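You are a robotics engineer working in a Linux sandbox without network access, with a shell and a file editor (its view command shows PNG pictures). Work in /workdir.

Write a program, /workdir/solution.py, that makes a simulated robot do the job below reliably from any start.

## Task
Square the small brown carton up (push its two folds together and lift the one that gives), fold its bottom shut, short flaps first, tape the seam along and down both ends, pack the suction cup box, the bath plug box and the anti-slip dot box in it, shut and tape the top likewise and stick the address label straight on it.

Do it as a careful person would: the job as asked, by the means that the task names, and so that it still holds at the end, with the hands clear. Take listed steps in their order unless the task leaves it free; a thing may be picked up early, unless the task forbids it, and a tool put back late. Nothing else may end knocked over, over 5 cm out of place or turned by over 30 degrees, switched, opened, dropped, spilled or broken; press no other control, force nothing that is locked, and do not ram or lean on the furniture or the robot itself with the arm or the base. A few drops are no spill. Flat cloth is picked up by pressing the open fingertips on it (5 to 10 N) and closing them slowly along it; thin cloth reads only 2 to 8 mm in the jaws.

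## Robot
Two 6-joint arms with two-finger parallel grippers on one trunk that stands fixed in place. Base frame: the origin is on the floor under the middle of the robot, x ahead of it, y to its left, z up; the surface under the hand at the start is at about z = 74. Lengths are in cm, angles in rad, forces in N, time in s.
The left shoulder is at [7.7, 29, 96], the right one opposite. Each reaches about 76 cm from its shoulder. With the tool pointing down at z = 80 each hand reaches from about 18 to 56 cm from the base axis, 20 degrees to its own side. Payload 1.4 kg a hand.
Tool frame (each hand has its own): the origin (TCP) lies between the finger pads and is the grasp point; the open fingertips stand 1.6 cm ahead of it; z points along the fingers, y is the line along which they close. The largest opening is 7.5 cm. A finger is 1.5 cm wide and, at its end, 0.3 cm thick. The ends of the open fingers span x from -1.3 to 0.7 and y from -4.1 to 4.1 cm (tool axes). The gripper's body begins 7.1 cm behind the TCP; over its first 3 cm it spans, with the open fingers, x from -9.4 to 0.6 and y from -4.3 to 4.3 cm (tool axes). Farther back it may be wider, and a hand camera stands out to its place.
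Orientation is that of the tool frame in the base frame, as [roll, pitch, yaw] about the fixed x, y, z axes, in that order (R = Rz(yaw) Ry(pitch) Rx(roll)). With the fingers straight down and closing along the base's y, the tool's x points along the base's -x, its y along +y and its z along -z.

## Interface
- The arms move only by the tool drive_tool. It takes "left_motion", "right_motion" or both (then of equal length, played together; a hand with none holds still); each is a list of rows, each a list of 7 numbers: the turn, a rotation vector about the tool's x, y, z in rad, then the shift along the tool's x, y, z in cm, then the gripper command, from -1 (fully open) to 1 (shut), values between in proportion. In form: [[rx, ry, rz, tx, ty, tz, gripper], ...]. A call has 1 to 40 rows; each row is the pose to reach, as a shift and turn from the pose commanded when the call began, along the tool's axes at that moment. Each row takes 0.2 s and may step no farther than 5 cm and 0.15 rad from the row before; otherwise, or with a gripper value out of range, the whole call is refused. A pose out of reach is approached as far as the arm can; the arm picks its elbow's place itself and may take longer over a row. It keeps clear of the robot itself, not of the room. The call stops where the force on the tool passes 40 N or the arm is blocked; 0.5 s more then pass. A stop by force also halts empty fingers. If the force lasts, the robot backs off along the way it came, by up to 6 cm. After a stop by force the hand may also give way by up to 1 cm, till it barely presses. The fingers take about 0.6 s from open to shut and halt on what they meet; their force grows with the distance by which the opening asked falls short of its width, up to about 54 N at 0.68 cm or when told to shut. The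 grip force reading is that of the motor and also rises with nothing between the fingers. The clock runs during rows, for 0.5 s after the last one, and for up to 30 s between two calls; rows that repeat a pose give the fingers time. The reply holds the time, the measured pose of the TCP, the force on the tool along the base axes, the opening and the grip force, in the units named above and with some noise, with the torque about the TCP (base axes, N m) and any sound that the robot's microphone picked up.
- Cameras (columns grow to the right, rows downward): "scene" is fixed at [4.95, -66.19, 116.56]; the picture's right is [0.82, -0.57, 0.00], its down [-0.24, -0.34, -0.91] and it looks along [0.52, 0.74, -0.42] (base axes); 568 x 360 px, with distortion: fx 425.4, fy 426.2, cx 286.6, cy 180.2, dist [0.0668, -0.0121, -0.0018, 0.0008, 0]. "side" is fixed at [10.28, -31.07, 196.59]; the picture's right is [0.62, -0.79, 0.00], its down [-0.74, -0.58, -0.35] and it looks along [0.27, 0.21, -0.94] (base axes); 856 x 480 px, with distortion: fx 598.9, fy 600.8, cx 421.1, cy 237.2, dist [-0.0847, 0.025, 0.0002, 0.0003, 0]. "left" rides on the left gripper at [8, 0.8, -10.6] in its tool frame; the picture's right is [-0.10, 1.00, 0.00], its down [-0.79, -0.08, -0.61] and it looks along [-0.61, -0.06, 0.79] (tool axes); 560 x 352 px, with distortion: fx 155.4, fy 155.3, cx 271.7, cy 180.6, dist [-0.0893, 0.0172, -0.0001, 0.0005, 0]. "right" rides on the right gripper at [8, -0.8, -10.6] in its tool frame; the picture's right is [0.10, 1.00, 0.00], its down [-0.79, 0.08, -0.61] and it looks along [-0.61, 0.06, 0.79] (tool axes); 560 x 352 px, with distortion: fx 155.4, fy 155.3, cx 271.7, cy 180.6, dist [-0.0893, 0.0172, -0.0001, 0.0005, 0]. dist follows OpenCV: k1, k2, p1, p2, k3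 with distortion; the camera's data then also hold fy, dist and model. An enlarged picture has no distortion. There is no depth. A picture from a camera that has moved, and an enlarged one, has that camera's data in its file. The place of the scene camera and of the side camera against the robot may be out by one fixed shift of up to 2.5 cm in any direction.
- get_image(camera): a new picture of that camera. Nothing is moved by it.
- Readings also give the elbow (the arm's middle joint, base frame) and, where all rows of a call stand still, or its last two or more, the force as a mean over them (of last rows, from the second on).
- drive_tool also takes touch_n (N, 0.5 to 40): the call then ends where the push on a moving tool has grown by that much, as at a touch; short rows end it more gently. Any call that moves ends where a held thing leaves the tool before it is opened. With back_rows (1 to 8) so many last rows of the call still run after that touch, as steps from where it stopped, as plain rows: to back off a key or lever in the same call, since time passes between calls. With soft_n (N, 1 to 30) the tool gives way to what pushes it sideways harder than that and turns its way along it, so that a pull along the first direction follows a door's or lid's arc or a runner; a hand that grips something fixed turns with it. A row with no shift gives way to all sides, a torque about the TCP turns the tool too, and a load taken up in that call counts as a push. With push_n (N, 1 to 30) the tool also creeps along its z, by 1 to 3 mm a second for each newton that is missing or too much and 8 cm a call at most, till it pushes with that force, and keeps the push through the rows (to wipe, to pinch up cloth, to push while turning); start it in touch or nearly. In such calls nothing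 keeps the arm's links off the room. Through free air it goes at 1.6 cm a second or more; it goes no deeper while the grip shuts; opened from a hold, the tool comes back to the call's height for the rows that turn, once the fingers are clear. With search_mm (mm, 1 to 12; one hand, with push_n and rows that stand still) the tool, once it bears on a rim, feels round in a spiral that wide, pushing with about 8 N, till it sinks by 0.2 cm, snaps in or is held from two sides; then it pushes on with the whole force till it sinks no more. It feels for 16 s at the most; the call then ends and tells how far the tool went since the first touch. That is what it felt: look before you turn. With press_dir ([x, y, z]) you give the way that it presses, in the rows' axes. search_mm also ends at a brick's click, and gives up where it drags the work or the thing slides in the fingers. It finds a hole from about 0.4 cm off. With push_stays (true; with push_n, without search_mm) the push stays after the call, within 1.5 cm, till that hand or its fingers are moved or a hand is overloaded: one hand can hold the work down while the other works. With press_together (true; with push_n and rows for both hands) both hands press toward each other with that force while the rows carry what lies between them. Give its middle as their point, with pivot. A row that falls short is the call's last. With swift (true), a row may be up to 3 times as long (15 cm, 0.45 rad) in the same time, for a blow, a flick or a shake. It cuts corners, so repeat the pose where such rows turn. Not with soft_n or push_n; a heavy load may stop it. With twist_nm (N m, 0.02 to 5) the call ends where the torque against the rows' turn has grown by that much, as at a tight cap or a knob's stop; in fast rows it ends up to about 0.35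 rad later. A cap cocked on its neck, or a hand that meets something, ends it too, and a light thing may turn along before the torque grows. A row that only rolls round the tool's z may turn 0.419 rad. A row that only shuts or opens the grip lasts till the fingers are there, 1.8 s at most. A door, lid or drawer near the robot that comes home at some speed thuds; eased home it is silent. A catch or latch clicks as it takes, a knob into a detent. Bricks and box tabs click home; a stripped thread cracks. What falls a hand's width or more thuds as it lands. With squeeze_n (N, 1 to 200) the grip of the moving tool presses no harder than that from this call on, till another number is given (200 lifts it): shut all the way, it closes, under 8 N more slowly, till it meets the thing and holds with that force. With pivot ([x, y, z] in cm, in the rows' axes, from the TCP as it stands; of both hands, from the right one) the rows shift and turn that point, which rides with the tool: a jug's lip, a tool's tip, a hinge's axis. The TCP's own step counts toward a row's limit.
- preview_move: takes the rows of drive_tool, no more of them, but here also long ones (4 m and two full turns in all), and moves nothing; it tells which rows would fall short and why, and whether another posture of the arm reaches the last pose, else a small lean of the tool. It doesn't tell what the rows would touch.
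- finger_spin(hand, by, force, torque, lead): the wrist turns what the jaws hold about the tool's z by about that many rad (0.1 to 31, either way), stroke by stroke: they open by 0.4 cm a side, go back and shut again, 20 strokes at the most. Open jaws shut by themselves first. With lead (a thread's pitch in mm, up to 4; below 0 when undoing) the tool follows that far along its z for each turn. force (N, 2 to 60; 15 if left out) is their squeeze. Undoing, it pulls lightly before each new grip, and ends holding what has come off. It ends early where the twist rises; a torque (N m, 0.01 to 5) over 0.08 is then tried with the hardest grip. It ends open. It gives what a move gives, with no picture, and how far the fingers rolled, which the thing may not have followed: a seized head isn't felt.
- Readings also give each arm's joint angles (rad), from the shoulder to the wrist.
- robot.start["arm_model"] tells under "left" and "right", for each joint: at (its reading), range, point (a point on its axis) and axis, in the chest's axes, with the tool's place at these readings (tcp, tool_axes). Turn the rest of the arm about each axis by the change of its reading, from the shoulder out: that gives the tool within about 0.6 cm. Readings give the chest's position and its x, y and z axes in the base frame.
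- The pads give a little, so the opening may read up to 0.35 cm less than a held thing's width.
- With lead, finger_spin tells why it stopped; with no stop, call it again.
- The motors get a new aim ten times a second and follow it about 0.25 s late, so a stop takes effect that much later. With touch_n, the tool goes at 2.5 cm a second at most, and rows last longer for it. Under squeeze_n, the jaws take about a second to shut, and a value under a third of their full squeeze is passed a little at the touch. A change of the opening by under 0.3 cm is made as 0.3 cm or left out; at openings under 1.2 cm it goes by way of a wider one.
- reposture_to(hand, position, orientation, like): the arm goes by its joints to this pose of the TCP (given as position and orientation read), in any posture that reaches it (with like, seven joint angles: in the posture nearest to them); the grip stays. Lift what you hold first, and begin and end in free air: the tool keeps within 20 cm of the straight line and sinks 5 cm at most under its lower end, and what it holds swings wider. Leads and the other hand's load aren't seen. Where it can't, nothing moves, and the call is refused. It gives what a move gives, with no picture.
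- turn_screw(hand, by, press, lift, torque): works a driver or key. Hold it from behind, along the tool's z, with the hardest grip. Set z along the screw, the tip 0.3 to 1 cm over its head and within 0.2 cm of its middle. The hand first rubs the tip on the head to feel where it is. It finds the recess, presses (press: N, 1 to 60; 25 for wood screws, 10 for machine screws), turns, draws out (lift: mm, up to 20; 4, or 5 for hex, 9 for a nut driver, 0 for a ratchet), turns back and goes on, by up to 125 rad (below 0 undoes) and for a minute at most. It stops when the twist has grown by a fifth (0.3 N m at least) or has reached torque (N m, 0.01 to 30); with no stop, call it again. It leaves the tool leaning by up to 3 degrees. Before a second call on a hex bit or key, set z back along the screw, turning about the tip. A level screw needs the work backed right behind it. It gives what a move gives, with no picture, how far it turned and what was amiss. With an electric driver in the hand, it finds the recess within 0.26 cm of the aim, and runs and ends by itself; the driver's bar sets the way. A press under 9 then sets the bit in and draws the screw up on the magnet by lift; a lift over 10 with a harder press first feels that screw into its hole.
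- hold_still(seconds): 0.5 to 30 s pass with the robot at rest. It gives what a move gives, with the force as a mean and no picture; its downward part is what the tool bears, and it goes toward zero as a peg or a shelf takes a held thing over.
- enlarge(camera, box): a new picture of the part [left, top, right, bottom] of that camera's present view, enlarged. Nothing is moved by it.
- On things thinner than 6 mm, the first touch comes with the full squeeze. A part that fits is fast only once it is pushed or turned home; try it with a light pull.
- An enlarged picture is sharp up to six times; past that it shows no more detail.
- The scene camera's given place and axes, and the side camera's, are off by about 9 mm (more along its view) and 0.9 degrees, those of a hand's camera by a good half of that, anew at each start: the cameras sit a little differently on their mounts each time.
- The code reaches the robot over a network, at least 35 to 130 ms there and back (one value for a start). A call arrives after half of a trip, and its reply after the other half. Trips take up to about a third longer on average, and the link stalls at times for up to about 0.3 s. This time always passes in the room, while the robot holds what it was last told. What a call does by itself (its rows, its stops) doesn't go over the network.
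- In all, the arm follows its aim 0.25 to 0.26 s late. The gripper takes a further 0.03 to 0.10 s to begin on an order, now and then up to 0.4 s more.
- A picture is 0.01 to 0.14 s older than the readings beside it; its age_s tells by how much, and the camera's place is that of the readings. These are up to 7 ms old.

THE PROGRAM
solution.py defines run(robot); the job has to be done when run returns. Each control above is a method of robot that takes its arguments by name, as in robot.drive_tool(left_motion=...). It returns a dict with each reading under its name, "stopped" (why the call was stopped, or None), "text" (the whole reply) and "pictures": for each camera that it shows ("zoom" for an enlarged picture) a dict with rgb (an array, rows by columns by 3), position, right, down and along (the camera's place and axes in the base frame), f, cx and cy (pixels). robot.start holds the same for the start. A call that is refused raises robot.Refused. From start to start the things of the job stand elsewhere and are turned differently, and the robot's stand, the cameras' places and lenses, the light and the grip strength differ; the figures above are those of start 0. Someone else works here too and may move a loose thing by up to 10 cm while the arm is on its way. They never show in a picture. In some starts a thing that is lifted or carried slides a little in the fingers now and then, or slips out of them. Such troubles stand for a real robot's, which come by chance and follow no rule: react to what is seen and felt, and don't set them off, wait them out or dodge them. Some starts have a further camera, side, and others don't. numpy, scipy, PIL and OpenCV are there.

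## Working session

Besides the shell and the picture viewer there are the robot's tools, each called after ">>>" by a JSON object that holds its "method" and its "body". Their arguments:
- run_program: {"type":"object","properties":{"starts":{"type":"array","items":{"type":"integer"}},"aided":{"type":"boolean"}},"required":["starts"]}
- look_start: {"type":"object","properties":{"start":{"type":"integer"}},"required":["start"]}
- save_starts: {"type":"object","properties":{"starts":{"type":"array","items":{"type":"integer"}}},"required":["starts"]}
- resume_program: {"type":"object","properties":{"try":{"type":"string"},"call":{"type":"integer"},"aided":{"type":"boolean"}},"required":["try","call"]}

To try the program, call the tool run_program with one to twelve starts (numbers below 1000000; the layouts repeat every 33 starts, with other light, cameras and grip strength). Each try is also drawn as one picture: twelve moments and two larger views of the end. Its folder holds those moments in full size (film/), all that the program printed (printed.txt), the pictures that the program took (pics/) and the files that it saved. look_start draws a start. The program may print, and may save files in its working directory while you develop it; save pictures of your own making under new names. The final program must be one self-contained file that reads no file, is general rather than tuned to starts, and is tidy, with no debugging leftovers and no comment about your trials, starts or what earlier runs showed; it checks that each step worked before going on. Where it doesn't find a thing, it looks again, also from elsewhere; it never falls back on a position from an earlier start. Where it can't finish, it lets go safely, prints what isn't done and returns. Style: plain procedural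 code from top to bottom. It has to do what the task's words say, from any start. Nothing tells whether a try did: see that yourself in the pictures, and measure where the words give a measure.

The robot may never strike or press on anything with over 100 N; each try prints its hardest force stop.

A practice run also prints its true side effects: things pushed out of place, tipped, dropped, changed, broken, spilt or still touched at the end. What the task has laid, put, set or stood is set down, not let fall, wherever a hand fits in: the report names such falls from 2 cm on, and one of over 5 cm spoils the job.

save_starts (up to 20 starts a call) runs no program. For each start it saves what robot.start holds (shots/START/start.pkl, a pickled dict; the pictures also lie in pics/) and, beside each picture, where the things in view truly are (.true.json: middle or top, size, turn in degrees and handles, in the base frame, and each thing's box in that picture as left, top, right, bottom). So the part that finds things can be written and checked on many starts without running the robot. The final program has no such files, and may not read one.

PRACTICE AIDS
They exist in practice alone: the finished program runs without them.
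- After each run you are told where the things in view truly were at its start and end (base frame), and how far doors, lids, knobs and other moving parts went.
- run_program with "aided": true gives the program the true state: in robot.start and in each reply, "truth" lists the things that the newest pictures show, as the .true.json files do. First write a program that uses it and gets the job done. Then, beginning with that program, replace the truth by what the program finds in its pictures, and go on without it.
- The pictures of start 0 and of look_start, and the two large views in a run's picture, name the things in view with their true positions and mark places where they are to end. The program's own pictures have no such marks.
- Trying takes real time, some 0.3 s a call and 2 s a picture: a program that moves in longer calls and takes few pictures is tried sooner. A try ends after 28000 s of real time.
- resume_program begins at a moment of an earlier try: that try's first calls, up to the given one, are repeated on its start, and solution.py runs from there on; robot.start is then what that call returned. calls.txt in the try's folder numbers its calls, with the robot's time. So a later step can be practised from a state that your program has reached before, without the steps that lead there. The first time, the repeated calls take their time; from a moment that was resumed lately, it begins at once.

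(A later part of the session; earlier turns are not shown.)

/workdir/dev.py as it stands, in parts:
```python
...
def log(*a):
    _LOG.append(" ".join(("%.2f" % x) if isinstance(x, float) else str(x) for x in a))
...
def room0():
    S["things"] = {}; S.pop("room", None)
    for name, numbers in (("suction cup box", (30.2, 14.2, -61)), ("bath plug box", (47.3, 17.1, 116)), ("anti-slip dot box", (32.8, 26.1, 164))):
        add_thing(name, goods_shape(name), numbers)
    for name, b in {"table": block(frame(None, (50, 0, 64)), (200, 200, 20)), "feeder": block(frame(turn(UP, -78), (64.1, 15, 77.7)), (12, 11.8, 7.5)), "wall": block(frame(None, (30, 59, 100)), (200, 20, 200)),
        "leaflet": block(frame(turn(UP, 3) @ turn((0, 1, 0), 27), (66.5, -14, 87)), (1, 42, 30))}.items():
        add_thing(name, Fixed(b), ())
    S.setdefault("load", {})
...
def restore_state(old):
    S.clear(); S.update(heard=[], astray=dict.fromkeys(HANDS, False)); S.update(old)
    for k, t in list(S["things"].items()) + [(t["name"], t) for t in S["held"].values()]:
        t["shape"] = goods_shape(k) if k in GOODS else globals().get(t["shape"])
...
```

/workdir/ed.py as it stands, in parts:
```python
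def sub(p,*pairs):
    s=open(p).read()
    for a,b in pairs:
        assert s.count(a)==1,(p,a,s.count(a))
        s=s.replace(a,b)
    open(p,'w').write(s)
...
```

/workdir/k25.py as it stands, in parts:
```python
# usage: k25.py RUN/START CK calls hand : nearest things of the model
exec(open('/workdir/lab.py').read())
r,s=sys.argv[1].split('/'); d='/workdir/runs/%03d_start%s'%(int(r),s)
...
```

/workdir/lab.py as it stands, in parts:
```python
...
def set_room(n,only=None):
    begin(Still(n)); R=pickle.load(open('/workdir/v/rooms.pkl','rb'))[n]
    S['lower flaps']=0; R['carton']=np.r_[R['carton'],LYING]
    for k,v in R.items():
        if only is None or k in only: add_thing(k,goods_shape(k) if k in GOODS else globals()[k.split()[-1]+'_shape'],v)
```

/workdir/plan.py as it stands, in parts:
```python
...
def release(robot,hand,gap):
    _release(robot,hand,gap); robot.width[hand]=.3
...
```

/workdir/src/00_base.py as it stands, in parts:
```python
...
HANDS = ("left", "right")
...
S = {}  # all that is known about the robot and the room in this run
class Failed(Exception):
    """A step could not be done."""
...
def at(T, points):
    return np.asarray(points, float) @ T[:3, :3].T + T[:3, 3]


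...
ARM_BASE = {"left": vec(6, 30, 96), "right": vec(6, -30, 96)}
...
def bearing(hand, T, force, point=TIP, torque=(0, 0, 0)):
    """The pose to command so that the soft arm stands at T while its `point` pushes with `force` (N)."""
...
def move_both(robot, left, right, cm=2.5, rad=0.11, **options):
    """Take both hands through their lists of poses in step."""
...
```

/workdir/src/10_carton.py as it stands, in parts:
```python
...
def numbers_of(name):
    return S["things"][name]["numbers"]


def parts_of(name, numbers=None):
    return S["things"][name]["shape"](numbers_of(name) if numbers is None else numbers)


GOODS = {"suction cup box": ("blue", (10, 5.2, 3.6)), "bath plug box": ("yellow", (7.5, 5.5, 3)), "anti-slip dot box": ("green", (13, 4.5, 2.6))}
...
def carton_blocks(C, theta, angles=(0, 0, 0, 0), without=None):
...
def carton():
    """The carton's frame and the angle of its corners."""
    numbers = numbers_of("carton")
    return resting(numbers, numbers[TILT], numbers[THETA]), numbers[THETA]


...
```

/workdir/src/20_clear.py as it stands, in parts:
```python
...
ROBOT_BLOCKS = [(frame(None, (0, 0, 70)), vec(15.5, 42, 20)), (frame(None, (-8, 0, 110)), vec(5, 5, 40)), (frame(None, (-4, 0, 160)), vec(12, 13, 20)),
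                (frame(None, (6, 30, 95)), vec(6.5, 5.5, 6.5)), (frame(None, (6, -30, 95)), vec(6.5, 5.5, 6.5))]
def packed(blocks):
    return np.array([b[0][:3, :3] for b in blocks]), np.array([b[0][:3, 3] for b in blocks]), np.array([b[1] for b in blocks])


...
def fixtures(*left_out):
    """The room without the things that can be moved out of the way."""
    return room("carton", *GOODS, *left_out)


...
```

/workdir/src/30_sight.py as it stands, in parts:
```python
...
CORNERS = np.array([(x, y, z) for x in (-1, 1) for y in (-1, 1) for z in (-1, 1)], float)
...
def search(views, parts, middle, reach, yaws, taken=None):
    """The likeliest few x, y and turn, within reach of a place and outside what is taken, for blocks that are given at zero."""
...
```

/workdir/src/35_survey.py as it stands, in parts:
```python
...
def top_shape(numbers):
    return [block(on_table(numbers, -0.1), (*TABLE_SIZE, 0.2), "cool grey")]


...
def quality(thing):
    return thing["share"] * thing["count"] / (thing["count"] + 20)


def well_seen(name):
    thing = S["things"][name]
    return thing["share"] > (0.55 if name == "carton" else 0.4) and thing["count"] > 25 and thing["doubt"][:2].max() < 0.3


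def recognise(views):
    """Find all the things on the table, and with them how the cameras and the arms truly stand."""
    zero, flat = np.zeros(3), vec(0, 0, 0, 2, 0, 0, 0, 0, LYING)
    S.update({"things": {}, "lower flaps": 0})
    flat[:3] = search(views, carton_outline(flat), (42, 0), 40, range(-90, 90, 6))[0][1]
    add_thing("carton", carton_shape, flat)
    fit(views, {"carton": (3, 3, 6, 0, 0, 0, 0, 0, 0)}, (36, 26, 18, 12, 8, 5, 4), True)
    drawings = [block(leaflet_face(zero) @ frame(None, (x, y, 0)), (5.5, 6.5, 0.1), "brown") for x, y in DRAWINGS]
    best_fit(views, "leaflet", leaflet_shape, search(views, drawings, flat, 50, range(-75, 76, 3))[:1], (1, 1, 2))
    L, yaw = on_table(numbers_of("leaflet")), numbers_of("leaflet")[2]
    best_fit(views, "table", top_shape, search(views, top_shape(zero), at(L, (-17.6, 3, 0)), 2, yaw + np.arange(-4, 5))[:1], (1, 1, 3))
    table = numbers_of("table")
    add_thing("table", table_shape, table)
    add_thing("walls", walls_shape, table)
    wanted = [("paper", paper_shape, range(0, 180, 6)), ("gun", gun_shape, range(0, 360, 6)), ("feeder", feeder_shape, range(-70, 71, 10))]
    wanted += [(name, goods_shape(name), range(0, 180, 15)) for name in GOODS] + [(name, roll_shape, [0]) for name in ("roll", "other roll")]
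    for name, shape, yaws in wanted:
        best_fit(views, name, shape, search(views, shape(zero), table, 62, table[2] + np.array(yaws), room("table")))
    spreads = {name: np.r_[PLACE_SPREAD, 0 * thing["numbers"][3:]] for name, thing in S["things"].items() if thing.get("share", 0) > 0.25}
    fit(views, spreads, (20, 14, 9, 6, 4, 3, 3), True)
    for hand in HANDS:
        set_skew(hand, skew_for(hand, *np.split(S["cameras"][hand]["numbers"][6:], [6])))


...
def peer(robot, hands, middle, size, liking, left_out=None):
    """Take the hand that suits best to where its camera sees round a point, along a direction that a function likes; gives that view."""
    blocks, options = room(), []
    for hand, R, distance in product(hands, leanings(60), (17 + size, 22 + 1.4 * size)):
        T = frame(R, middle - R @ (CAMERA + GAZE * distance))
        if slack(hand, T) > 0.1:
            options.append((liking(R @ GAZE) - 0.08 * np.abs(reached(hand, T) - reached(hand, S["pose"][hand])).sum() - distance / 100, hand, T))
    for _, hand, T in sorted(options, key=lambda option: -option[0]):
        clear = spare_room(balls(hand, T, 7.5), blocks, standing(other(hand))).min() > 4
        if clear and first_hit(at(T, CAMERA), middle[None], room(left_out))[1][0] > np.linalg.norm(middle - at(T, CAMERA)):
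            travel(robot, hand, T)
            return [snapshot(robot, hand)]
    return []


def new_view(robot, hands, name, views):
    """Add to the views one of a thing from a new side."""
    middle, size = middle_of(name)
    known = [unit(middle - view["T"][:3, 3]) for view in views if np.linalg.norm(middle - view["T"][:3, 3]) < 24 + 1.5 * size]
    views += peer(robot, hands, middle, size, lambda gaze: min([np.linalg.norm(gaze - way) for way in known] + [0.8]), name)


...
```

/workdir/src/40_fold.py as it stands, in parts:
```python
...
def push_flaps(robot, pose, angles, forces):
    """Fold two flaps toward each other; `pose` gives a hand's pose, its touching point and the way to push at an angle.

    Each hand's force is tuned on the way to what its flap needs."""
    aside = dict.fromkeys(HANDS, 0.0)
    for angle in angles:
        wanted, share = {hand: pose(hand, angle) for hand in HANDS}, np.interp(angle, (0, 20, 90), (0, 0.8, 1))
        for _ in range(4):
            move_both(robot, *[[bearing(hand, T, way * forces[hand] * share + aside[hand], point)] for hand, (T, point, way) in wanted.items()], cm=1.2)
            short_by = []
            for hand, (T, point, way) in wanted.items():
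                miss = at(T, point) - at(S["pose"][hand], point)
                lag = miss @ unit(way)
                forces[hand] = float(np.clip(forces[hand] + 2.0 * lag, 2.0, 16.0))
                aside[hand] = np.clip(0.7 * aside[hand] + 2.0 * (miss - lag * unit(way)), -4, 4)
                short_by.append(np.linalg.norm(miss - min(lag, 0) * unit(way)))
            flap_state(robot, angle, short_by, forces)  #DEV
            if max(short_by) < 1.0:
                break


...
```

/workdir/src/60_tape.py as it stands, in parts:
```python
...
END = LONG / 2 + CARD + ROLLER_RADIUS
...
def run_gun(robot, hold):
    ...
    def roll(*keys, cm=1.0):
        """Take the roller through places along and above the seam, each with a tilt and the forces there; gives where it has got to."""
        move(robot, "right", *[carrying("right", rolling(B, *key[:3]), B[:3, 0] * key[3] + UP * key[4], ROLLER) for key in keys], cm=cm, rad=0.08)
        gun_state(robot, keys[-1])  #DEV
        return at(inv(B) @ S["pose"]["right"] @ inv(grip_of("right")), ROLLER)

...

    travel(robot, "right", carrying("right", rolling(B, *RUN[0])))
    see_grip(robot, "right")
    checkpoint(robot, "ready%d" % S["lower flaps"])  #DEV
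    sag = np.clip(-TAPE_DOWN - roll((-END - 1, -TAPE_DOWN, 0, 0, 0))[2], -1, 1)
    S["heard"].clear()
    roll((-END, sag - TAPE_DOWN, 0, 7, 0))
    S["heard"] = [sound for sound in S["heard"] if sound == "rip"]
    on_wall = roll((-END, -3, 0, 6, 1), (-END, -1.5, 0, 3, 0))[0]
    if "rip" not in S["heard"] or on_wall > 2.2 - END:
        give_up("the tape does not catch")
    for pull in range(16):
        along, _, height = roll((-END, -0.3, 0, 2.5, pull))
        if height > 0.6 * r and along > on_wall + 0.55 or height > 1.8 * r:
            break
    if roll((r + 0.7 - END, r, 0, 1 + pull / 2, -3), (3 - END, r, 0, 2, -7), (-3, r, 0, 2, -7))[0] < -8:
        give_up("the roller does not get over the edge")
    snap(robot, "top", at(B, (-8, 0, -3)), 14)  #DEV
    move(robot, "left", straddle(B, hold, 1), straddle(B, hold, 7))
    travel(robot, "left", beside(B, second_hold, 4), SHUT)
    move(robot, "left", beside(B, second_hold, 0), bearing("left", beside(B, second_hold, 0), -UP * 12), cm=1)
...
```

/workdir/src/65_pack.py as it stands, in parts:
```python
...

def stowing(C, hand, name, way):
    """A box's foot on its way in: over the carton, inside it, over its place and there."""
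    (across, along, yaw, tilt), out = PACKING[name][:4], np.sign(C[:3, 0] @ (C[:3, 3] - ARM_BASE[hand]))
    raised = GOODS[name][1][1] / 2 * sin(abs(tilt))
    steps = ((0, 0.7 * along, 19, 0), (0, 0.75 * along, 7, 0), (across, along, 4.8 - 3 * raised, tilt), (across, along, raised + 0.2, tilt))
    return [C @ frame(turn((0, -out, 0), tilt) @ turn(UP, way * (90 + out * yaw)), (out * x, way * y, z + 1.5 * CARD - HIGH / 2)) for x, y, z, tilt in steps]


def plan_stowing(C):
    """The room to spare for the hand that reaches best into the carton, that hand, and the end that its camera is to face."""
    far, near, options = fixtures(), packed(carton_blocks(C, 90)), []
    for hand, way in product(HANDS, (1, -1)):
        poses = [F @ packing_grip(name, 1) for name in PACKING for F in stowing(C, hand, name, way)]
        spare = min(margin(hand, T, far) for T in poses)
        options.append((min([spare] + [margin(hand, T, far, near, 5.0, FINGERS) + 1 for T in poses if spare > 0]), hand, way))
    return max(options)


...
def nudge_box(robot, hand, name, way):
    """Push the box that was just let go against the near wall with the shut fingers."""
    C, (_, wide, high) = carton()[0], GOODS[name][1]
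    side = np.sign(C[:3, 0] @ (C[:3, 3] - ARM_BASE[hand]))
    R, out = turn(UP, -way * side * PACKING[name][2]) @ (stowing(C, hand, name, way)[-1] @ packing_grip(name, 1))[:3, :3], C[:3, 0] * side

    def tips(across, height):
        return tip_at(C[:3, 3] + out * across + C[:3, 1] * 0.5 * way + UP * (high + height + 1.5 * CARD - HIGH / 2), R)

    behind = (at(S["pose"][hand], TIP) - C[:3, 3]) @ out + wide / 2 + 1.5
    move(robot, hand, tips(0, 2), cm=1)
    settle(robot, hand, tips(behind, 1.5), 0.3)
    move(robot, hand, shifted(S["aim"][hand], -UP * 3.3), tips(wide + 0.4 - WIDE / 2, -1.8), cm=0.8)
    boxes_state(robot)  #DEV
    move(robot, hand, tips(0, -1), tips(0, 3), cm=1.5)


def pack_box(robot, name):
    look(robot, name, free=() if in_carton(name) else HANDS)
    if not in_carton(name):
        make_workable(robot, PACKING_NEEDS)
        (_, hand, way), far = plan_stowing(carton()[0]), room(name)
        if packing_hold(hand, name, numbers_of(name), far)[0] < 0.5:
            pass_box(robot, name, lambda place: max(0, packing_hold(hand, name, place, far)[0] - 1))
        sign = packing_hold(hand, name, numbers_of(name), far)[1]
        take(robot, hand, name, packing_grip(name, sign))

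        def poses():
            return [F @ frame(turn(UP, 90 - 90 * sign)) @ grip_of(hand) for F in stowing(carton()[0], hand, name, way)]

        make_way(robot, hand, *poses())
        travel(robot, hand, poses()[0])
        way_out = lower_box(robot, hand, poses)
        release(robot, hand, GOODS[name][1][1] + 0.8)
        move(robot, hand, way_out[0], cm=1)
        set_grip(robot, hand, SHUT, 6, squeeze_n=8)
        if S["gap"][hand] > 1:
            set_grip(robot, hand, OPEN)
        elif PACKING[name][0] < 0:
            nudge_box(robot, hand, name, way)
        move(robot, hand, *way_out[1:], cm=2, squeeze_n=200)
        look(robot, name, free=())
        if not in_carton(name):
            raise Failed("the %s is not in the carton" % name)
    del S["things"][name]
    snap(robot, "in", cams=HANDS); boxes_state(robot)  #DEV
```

View /workdir/v/m.jpg

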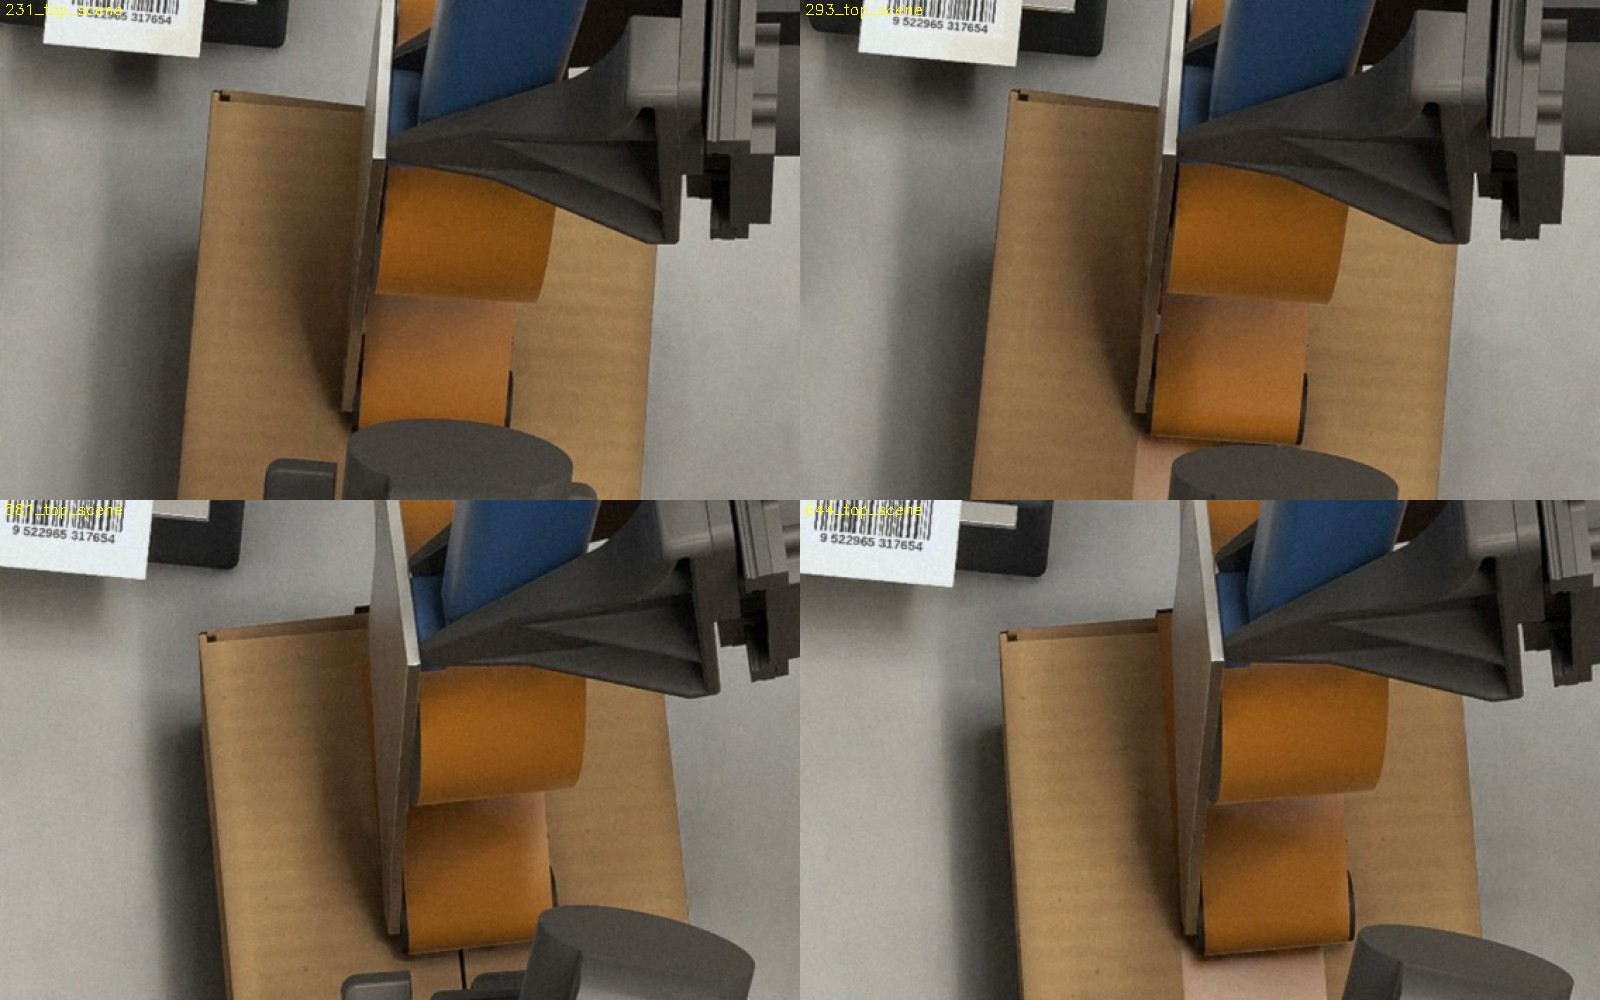

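```bash
cd /workdir && python - <<'E'
import glob,cv2,numpy as np
fs=[sorted(glob.glob(f'runs/07[13]_start{s}/s*_top_scene.jpg'))[0] for s in (169,219,226,220,223,229)]
ims=[cv2.resize(cv2.imread(f),(560,350),interpolation=cv2.INTER_AREA) for f in fs]
cv2.imwrite('v/m.jpg',np.vstack([np.hstack(ims[:3]),np.hstack(ims[3:])]))
E
```

```text
(no output)
```

View /workdir/v/m.jpg

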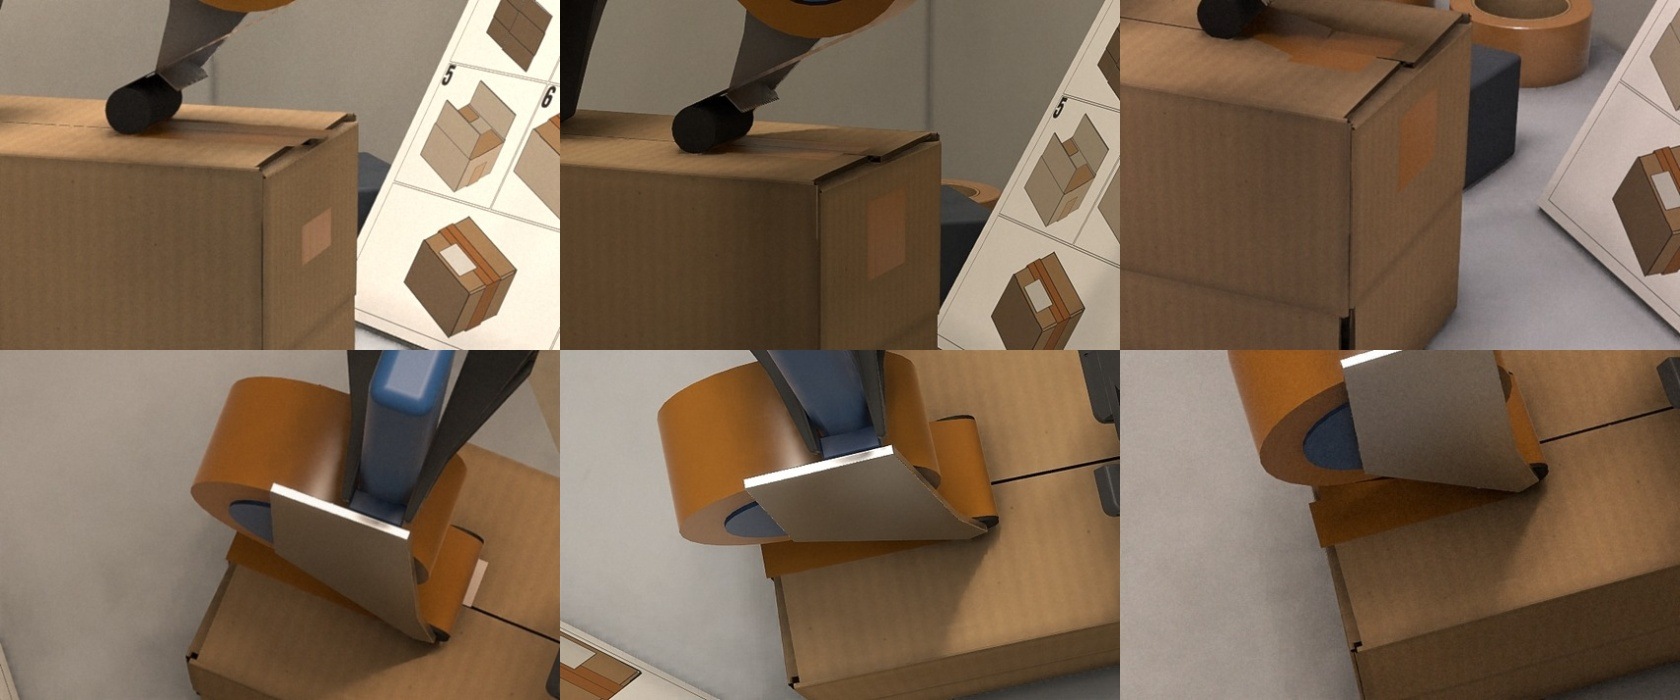

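```bash
cd /workdir && cat > k27.py <<'E'
# roller track over the first edge
import sys,glob,re
for run in sys.argv[1].split(','):
  for f in sorted(glob.glob('/workdir/runs/%03d_*/log.txt'%int(run))):
    out=None; snd=''
    for l in open(f):
        l=re.sub(r'\[ ','[',re.sub(' +',' ',l))
        if 'straddle at' in l: out=f.split('/')[-2][9:]+':'
        if out is None: continue
        if 'heard' in l: snd=l.split('heard:')[1]
        m=re.search(r'roll \[(\S+) (\S+) (\S+).*-> \[(\S+) (\S+) ([^\] ]+) ?\] (\S+)',l)
        if m:
            if float(m[1])>-13.4: out+=' %s,%s%s'%(m[4].lstrip('-'),m[6],'r'*snd.count('rip')+'S'*snd.count('snap'))
            snd=''
            if float(m[1])>-5: print(out); out=None
E
python k27.py 73 | head -30
```

```text
209: 12.5,-4.9r 12.8,-1.8r 12.8,-0.7 12.1,0.6 10.5,1. 1.3,0.8rrS
209: 12.3,-4.8r 12.7,-1.9r 12.7,-0.8 12.1,0.4 10.9,0.9r 1.2,0.8rr
209: 12.7,-4.7r 13.1,-1.5rr 13.,-0.4 12.3,0.5 10.5,0.9 0.8,0.8rrS
209: 12.5,-4.7r 12.9,-1.7r 12.8,-0.5 12.,0.5 10.6,0.9 0.8,0.8rr
212: 12.,-4.6r 12.4,-1.8r 12.5,-0.7 12.4,0.3 11.8,1.2r 1.1,1.1rr
217: 12.1,-5.r 12.4,-2.r 12.4,-0.9 12.1,0.3 11.4,1. 1.3,1.rrr
219: 11.4,-4.9r 11.8,-2.r 11.9,-0.7 11.7,0.3 11.4,0.7 10.3,1.3 1.4,1.1rrS
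219: 11.4,-4.9 11.8,-1.6r 11.8,-0.5 11.6,0.3 11.2,0.9 1.4,1.1rr
220: 12.,-5.r 12.3,-1.8r 12.3,-0.8 11.6,0.6 10.4,1. 1.2,0.8rrr
220: 12.2,-5.rrS 12.6,-1.8r 12.6,-0.7 12.6,0. 12.,0.8 1.3,1.2rr
222: 11.7,-5.1r 12.1,-1.7r 12.1,-0.6 11.8,0.5 11.5,1. 1.5,1.2rr
222: 12.,-4.8r 12.5,-1.7r 12.5,-0.5 12.4,0.1 11.8,0.9 1.5,1.3rr
223: 11.9,-4.8r 12.3,-1.7r 12.3,-0.5 11.7,0.6 10.7,1.2 1.5,1.rr
223: 11.9,-4.8r 12.3,-1.6r 12.4,-0.5 11.7,0.5r 11.4,0.9 1.3,1.rr
224: 12.2,-5.r 12.6,-1.7r 12.6,-0.6 12.,0.6 10.7,1.2 1.3,1.rr
224: 12.2,-4.7r 12.6,-1.7r 12.6,-0.4 12.1,0.4 11.7,1. 1.4,1.rrr
225: 12.,-4.9r 12.4,-1.9r 12.4,-0.7 11.9,0.6 10.6,1.2 1.2,1.rr
225: 12.2,-4.8r 12.6,-1.6 12.6,-0.5 12.4,0.2 11.6,1.1 1.3,1.2rrr
226: 12.1,-4.9r 12.5,-1.7r 12.5,-0.5 12.4,0.2 11.3,1.4 1.2,1.3rS
226: 12.,-4.8r 12.4,-1.9r 12.4,-0.8 12.,0.4 10.8,1.2 1.3,1.1rrr
228: 11.9,-5.r 12.2,-1.8r 12.3,-0.7 12.3,0. 11.4,1.2 1.3,1.1rrr
228: 11.8,-4.8rrS 12.2,-1.8r 12.3,-0.6 12.2,0.2 11.5,1. 1.1,1.2rrr
229: 11.8,-4.9r 12.2,-1.9r 12.2,-0.7 11.9,0.4 11.2,1.2 1.4,1.1rr
229: 11.8,-4.8rrS 12.2,-1.9r 12.2,-0.8 12.2,-0.1 11.7,0.7 11.3,1.1r 1.3,1.2rr
```

```bash
cd /workdir && export OMP_NUM_THREADS=1 && python - <<'E'
from ed import *
sub('src/60_tape.py',('''    on_wall = roll((-END, -3, 0, 6, 1), (-END, -1.5, 0, 3, 0))[0]
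''','''    sag = np.clip(-2.8 - roll((-END, -2.8, 0, 6.5, 0))[2], -1, 1.5)
    on_wall = roll((-END, sag - 1.2, 0, 6, 0), (-END, sag - 1, 0, 3, 0), cm=0.7)[0]
'''),('''    for pull in range(16):
        along, _, height = roll((-END, -0.3, 0, 2.5, pull))''','''    for pull in np.arange(0, 14, 0.7):
        along, _, height = roll((-END, sag - 0.4, 0, 2.8, pull))'''))
sub('src/35_survey.py',('''thing["count"] > 25 and thing["doubt"]''','''(thing["count"] > 25 or quality(thing) > 0.33) and thing["doubt"]'''),
('(17 + size, 22 + 1.4 * size)','(17 + size, 22 + 1.4 * size, 30 + 1.4 * size)'),
('< 24 + 1.5 * size]','< 32 + 1.5 * size]'),('- distance / 100, hand','- distance / 50, hand'))
sub('src/40_fold.py',('''            move_both(robot, *[[bearing(hand, T, way * forces[hand] * share + aside[hand], point)] for hand, (T, point, way) in wanted.items()], cm=1.2)
''','''            pushing = [[bearing(hand, T, way * forces[hand] * share + aside[hand], point)] for hand, (T, point, way) in wanted.items()]
            stops += bool(move_both(robot, *pushing, cm=1.2)["stopped"])
            if stops > 2:
                raise Failed("something blocks the flaps")
'''),('    aside = dict.fromkeys(HANDS, 0.0)\n','    aside, stops = dict.fromkeys(HANDS, 0.0), 0\n'))
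sub('src/65_pack.py',('''def stowing(C, hand, name, way):''','''def far_side(C, hand):
    """The sign of the carton's x that leads away from an arm."""
    return np.sign(C[:3, 0] @ (C[:3, 3] - ARM_BASE[hand]))


def stowing(C, hand, name, way):'''),
('np.sign(C[:3, 0] @ (C[:3, 3] - ARM_BASE[hand]))\n    raised','far_side(C, hand)\n    raised'),
('''    C, (_, wide, high) = carton()[0], GOODS[name][1]
    side = np.sign(C[:3, 0] @ (C[:3, 3] - ARM_BASE[hand]))
''','''    C, side, (_, wide, high) = carton()[0], far_side(carton()[0], hand), GOODS[name][1]
'''),
('''    far, near, options = fixtures(), packed(carton_blocks(C, 90)), []
    for hand, way in product(HANDS, (1, -1)):
''','''    far, near, options = fixtures(), packed(carton_blocks(C, 90)), [(-9.0, None, 0)]
    for hand, way in [(hand, way) for hand, way in product(HANDS, (1, -1)) if S["first corner"] in (None, (far_side(C, hand), way))]:
'''),
('''        release(robot, hand, GOODS[name][1][1] + 0.8)
''','''        release(robot, hand, GOODS[name][1][1] + 0.8)
        S["first corner"] = far_side(carton()[0], hand), way
'''))
sub('src/35_survey.py',('S.update({"things": {}, "lower flaps": 0})','S.update({"things": {}, "lower flaps": 0, "first corner": None})'))
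sub('dev.py',('S.update(heard=[], astray','S["first corner"] = None; S.update(heard=[], astray'))
E
cat lab.py | head -30; cat > k28.py <<'E'
exec(open('/workdir/lab.py').read())
ims=[]
for n in map(int,sys.argv[1].split(',')):
    set_room(n); im=np.full((440,560,3),255,np.uint8); k=3.2
    px=lambda P: np.c_[280-np.atleast_2d(P)[:,1]*k,400-np.atleast_2d(P)[:,0]*k].astype(np.int32)
    def draw(blocks,col):
        for T,h,*_ in blocks: cv2.polylines(im,[cv2.convexHull(px(at(T,CORNERS*h)))],True,col,1)
    draw(top_shape(numbers_of('table')),(150,150,150)); draw(ROBOT_BLOCKS[:1],(0,0,0))
    for name in S['things']:
        if name not in('table','walls'): draw(parts_of(name),{'gun':(255,0,0),'carton':(0,100,200),'bath plug box':(0,200,200),'anti-slip dot box':(0,160,0),'suction cup box':(255,150,0)}.get(name,(80,80,80)))
    for h in HANDS:
        for r in (1,50,70): cv2.circle(im,tuple(map(int,px(ARM_BASE[h])[0])),int(r*k),(200,200,255),1)
    cv2.putText(im,str(n),(5,20),0,.7,(0,0,0),2); ims.append(im)
while len(ims)%3: ims.append(im*0)
cv2.imwrite('v/m.jpg',np.vstack([np.hstack(ims[i:i+3]) for i in range(0,len(ims),3)]))
E
python k28.py 1,2,5,23,29,9
```

```text
# loads src + dev helpers for offline planning tests
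import glob,os,pickle
os.environ['DRY']='1'
exec(compile("".join(open(f).read()+"\n\n" for f in sorted(glob.glob('/workdir/src/*.py')))+open('/workdir/dev.py').read(),'all','exec'))
from dump import truth
class Still:
    def __init__(s,n): s.start=pickle.load(open('/workdir/shots/%d/start.pkl'%n,'rb'))
def why(hand,T,far,near,gap,touching):
    q=joints(hand,T)
    if q is None: return 'reach'
    B=balls(hand,T,gap); d=distances(B,far); n=distances(B[touching:],near) if near else np.array([9])
    return 'q%s far %.1f(%d) near %.1f(%d)'%(q.round(2),d.min(),d.argmin(),n.min(),n.argmin()+touching)
def set_room(n,only=None):
    begin(Still(n)); R=pickle.load(open('/workdir/v/rooms.pkl','rb'))[n]
    S['lower flaps']=0; R['carton']=np.r_[R['carton'],LYING]
    for k,v in R.items():
        if only is None or k in only: add_thing(k,goods_shape(k) if k in GOODS else globals()[k.split()[-1]+'_shape'],v)
```

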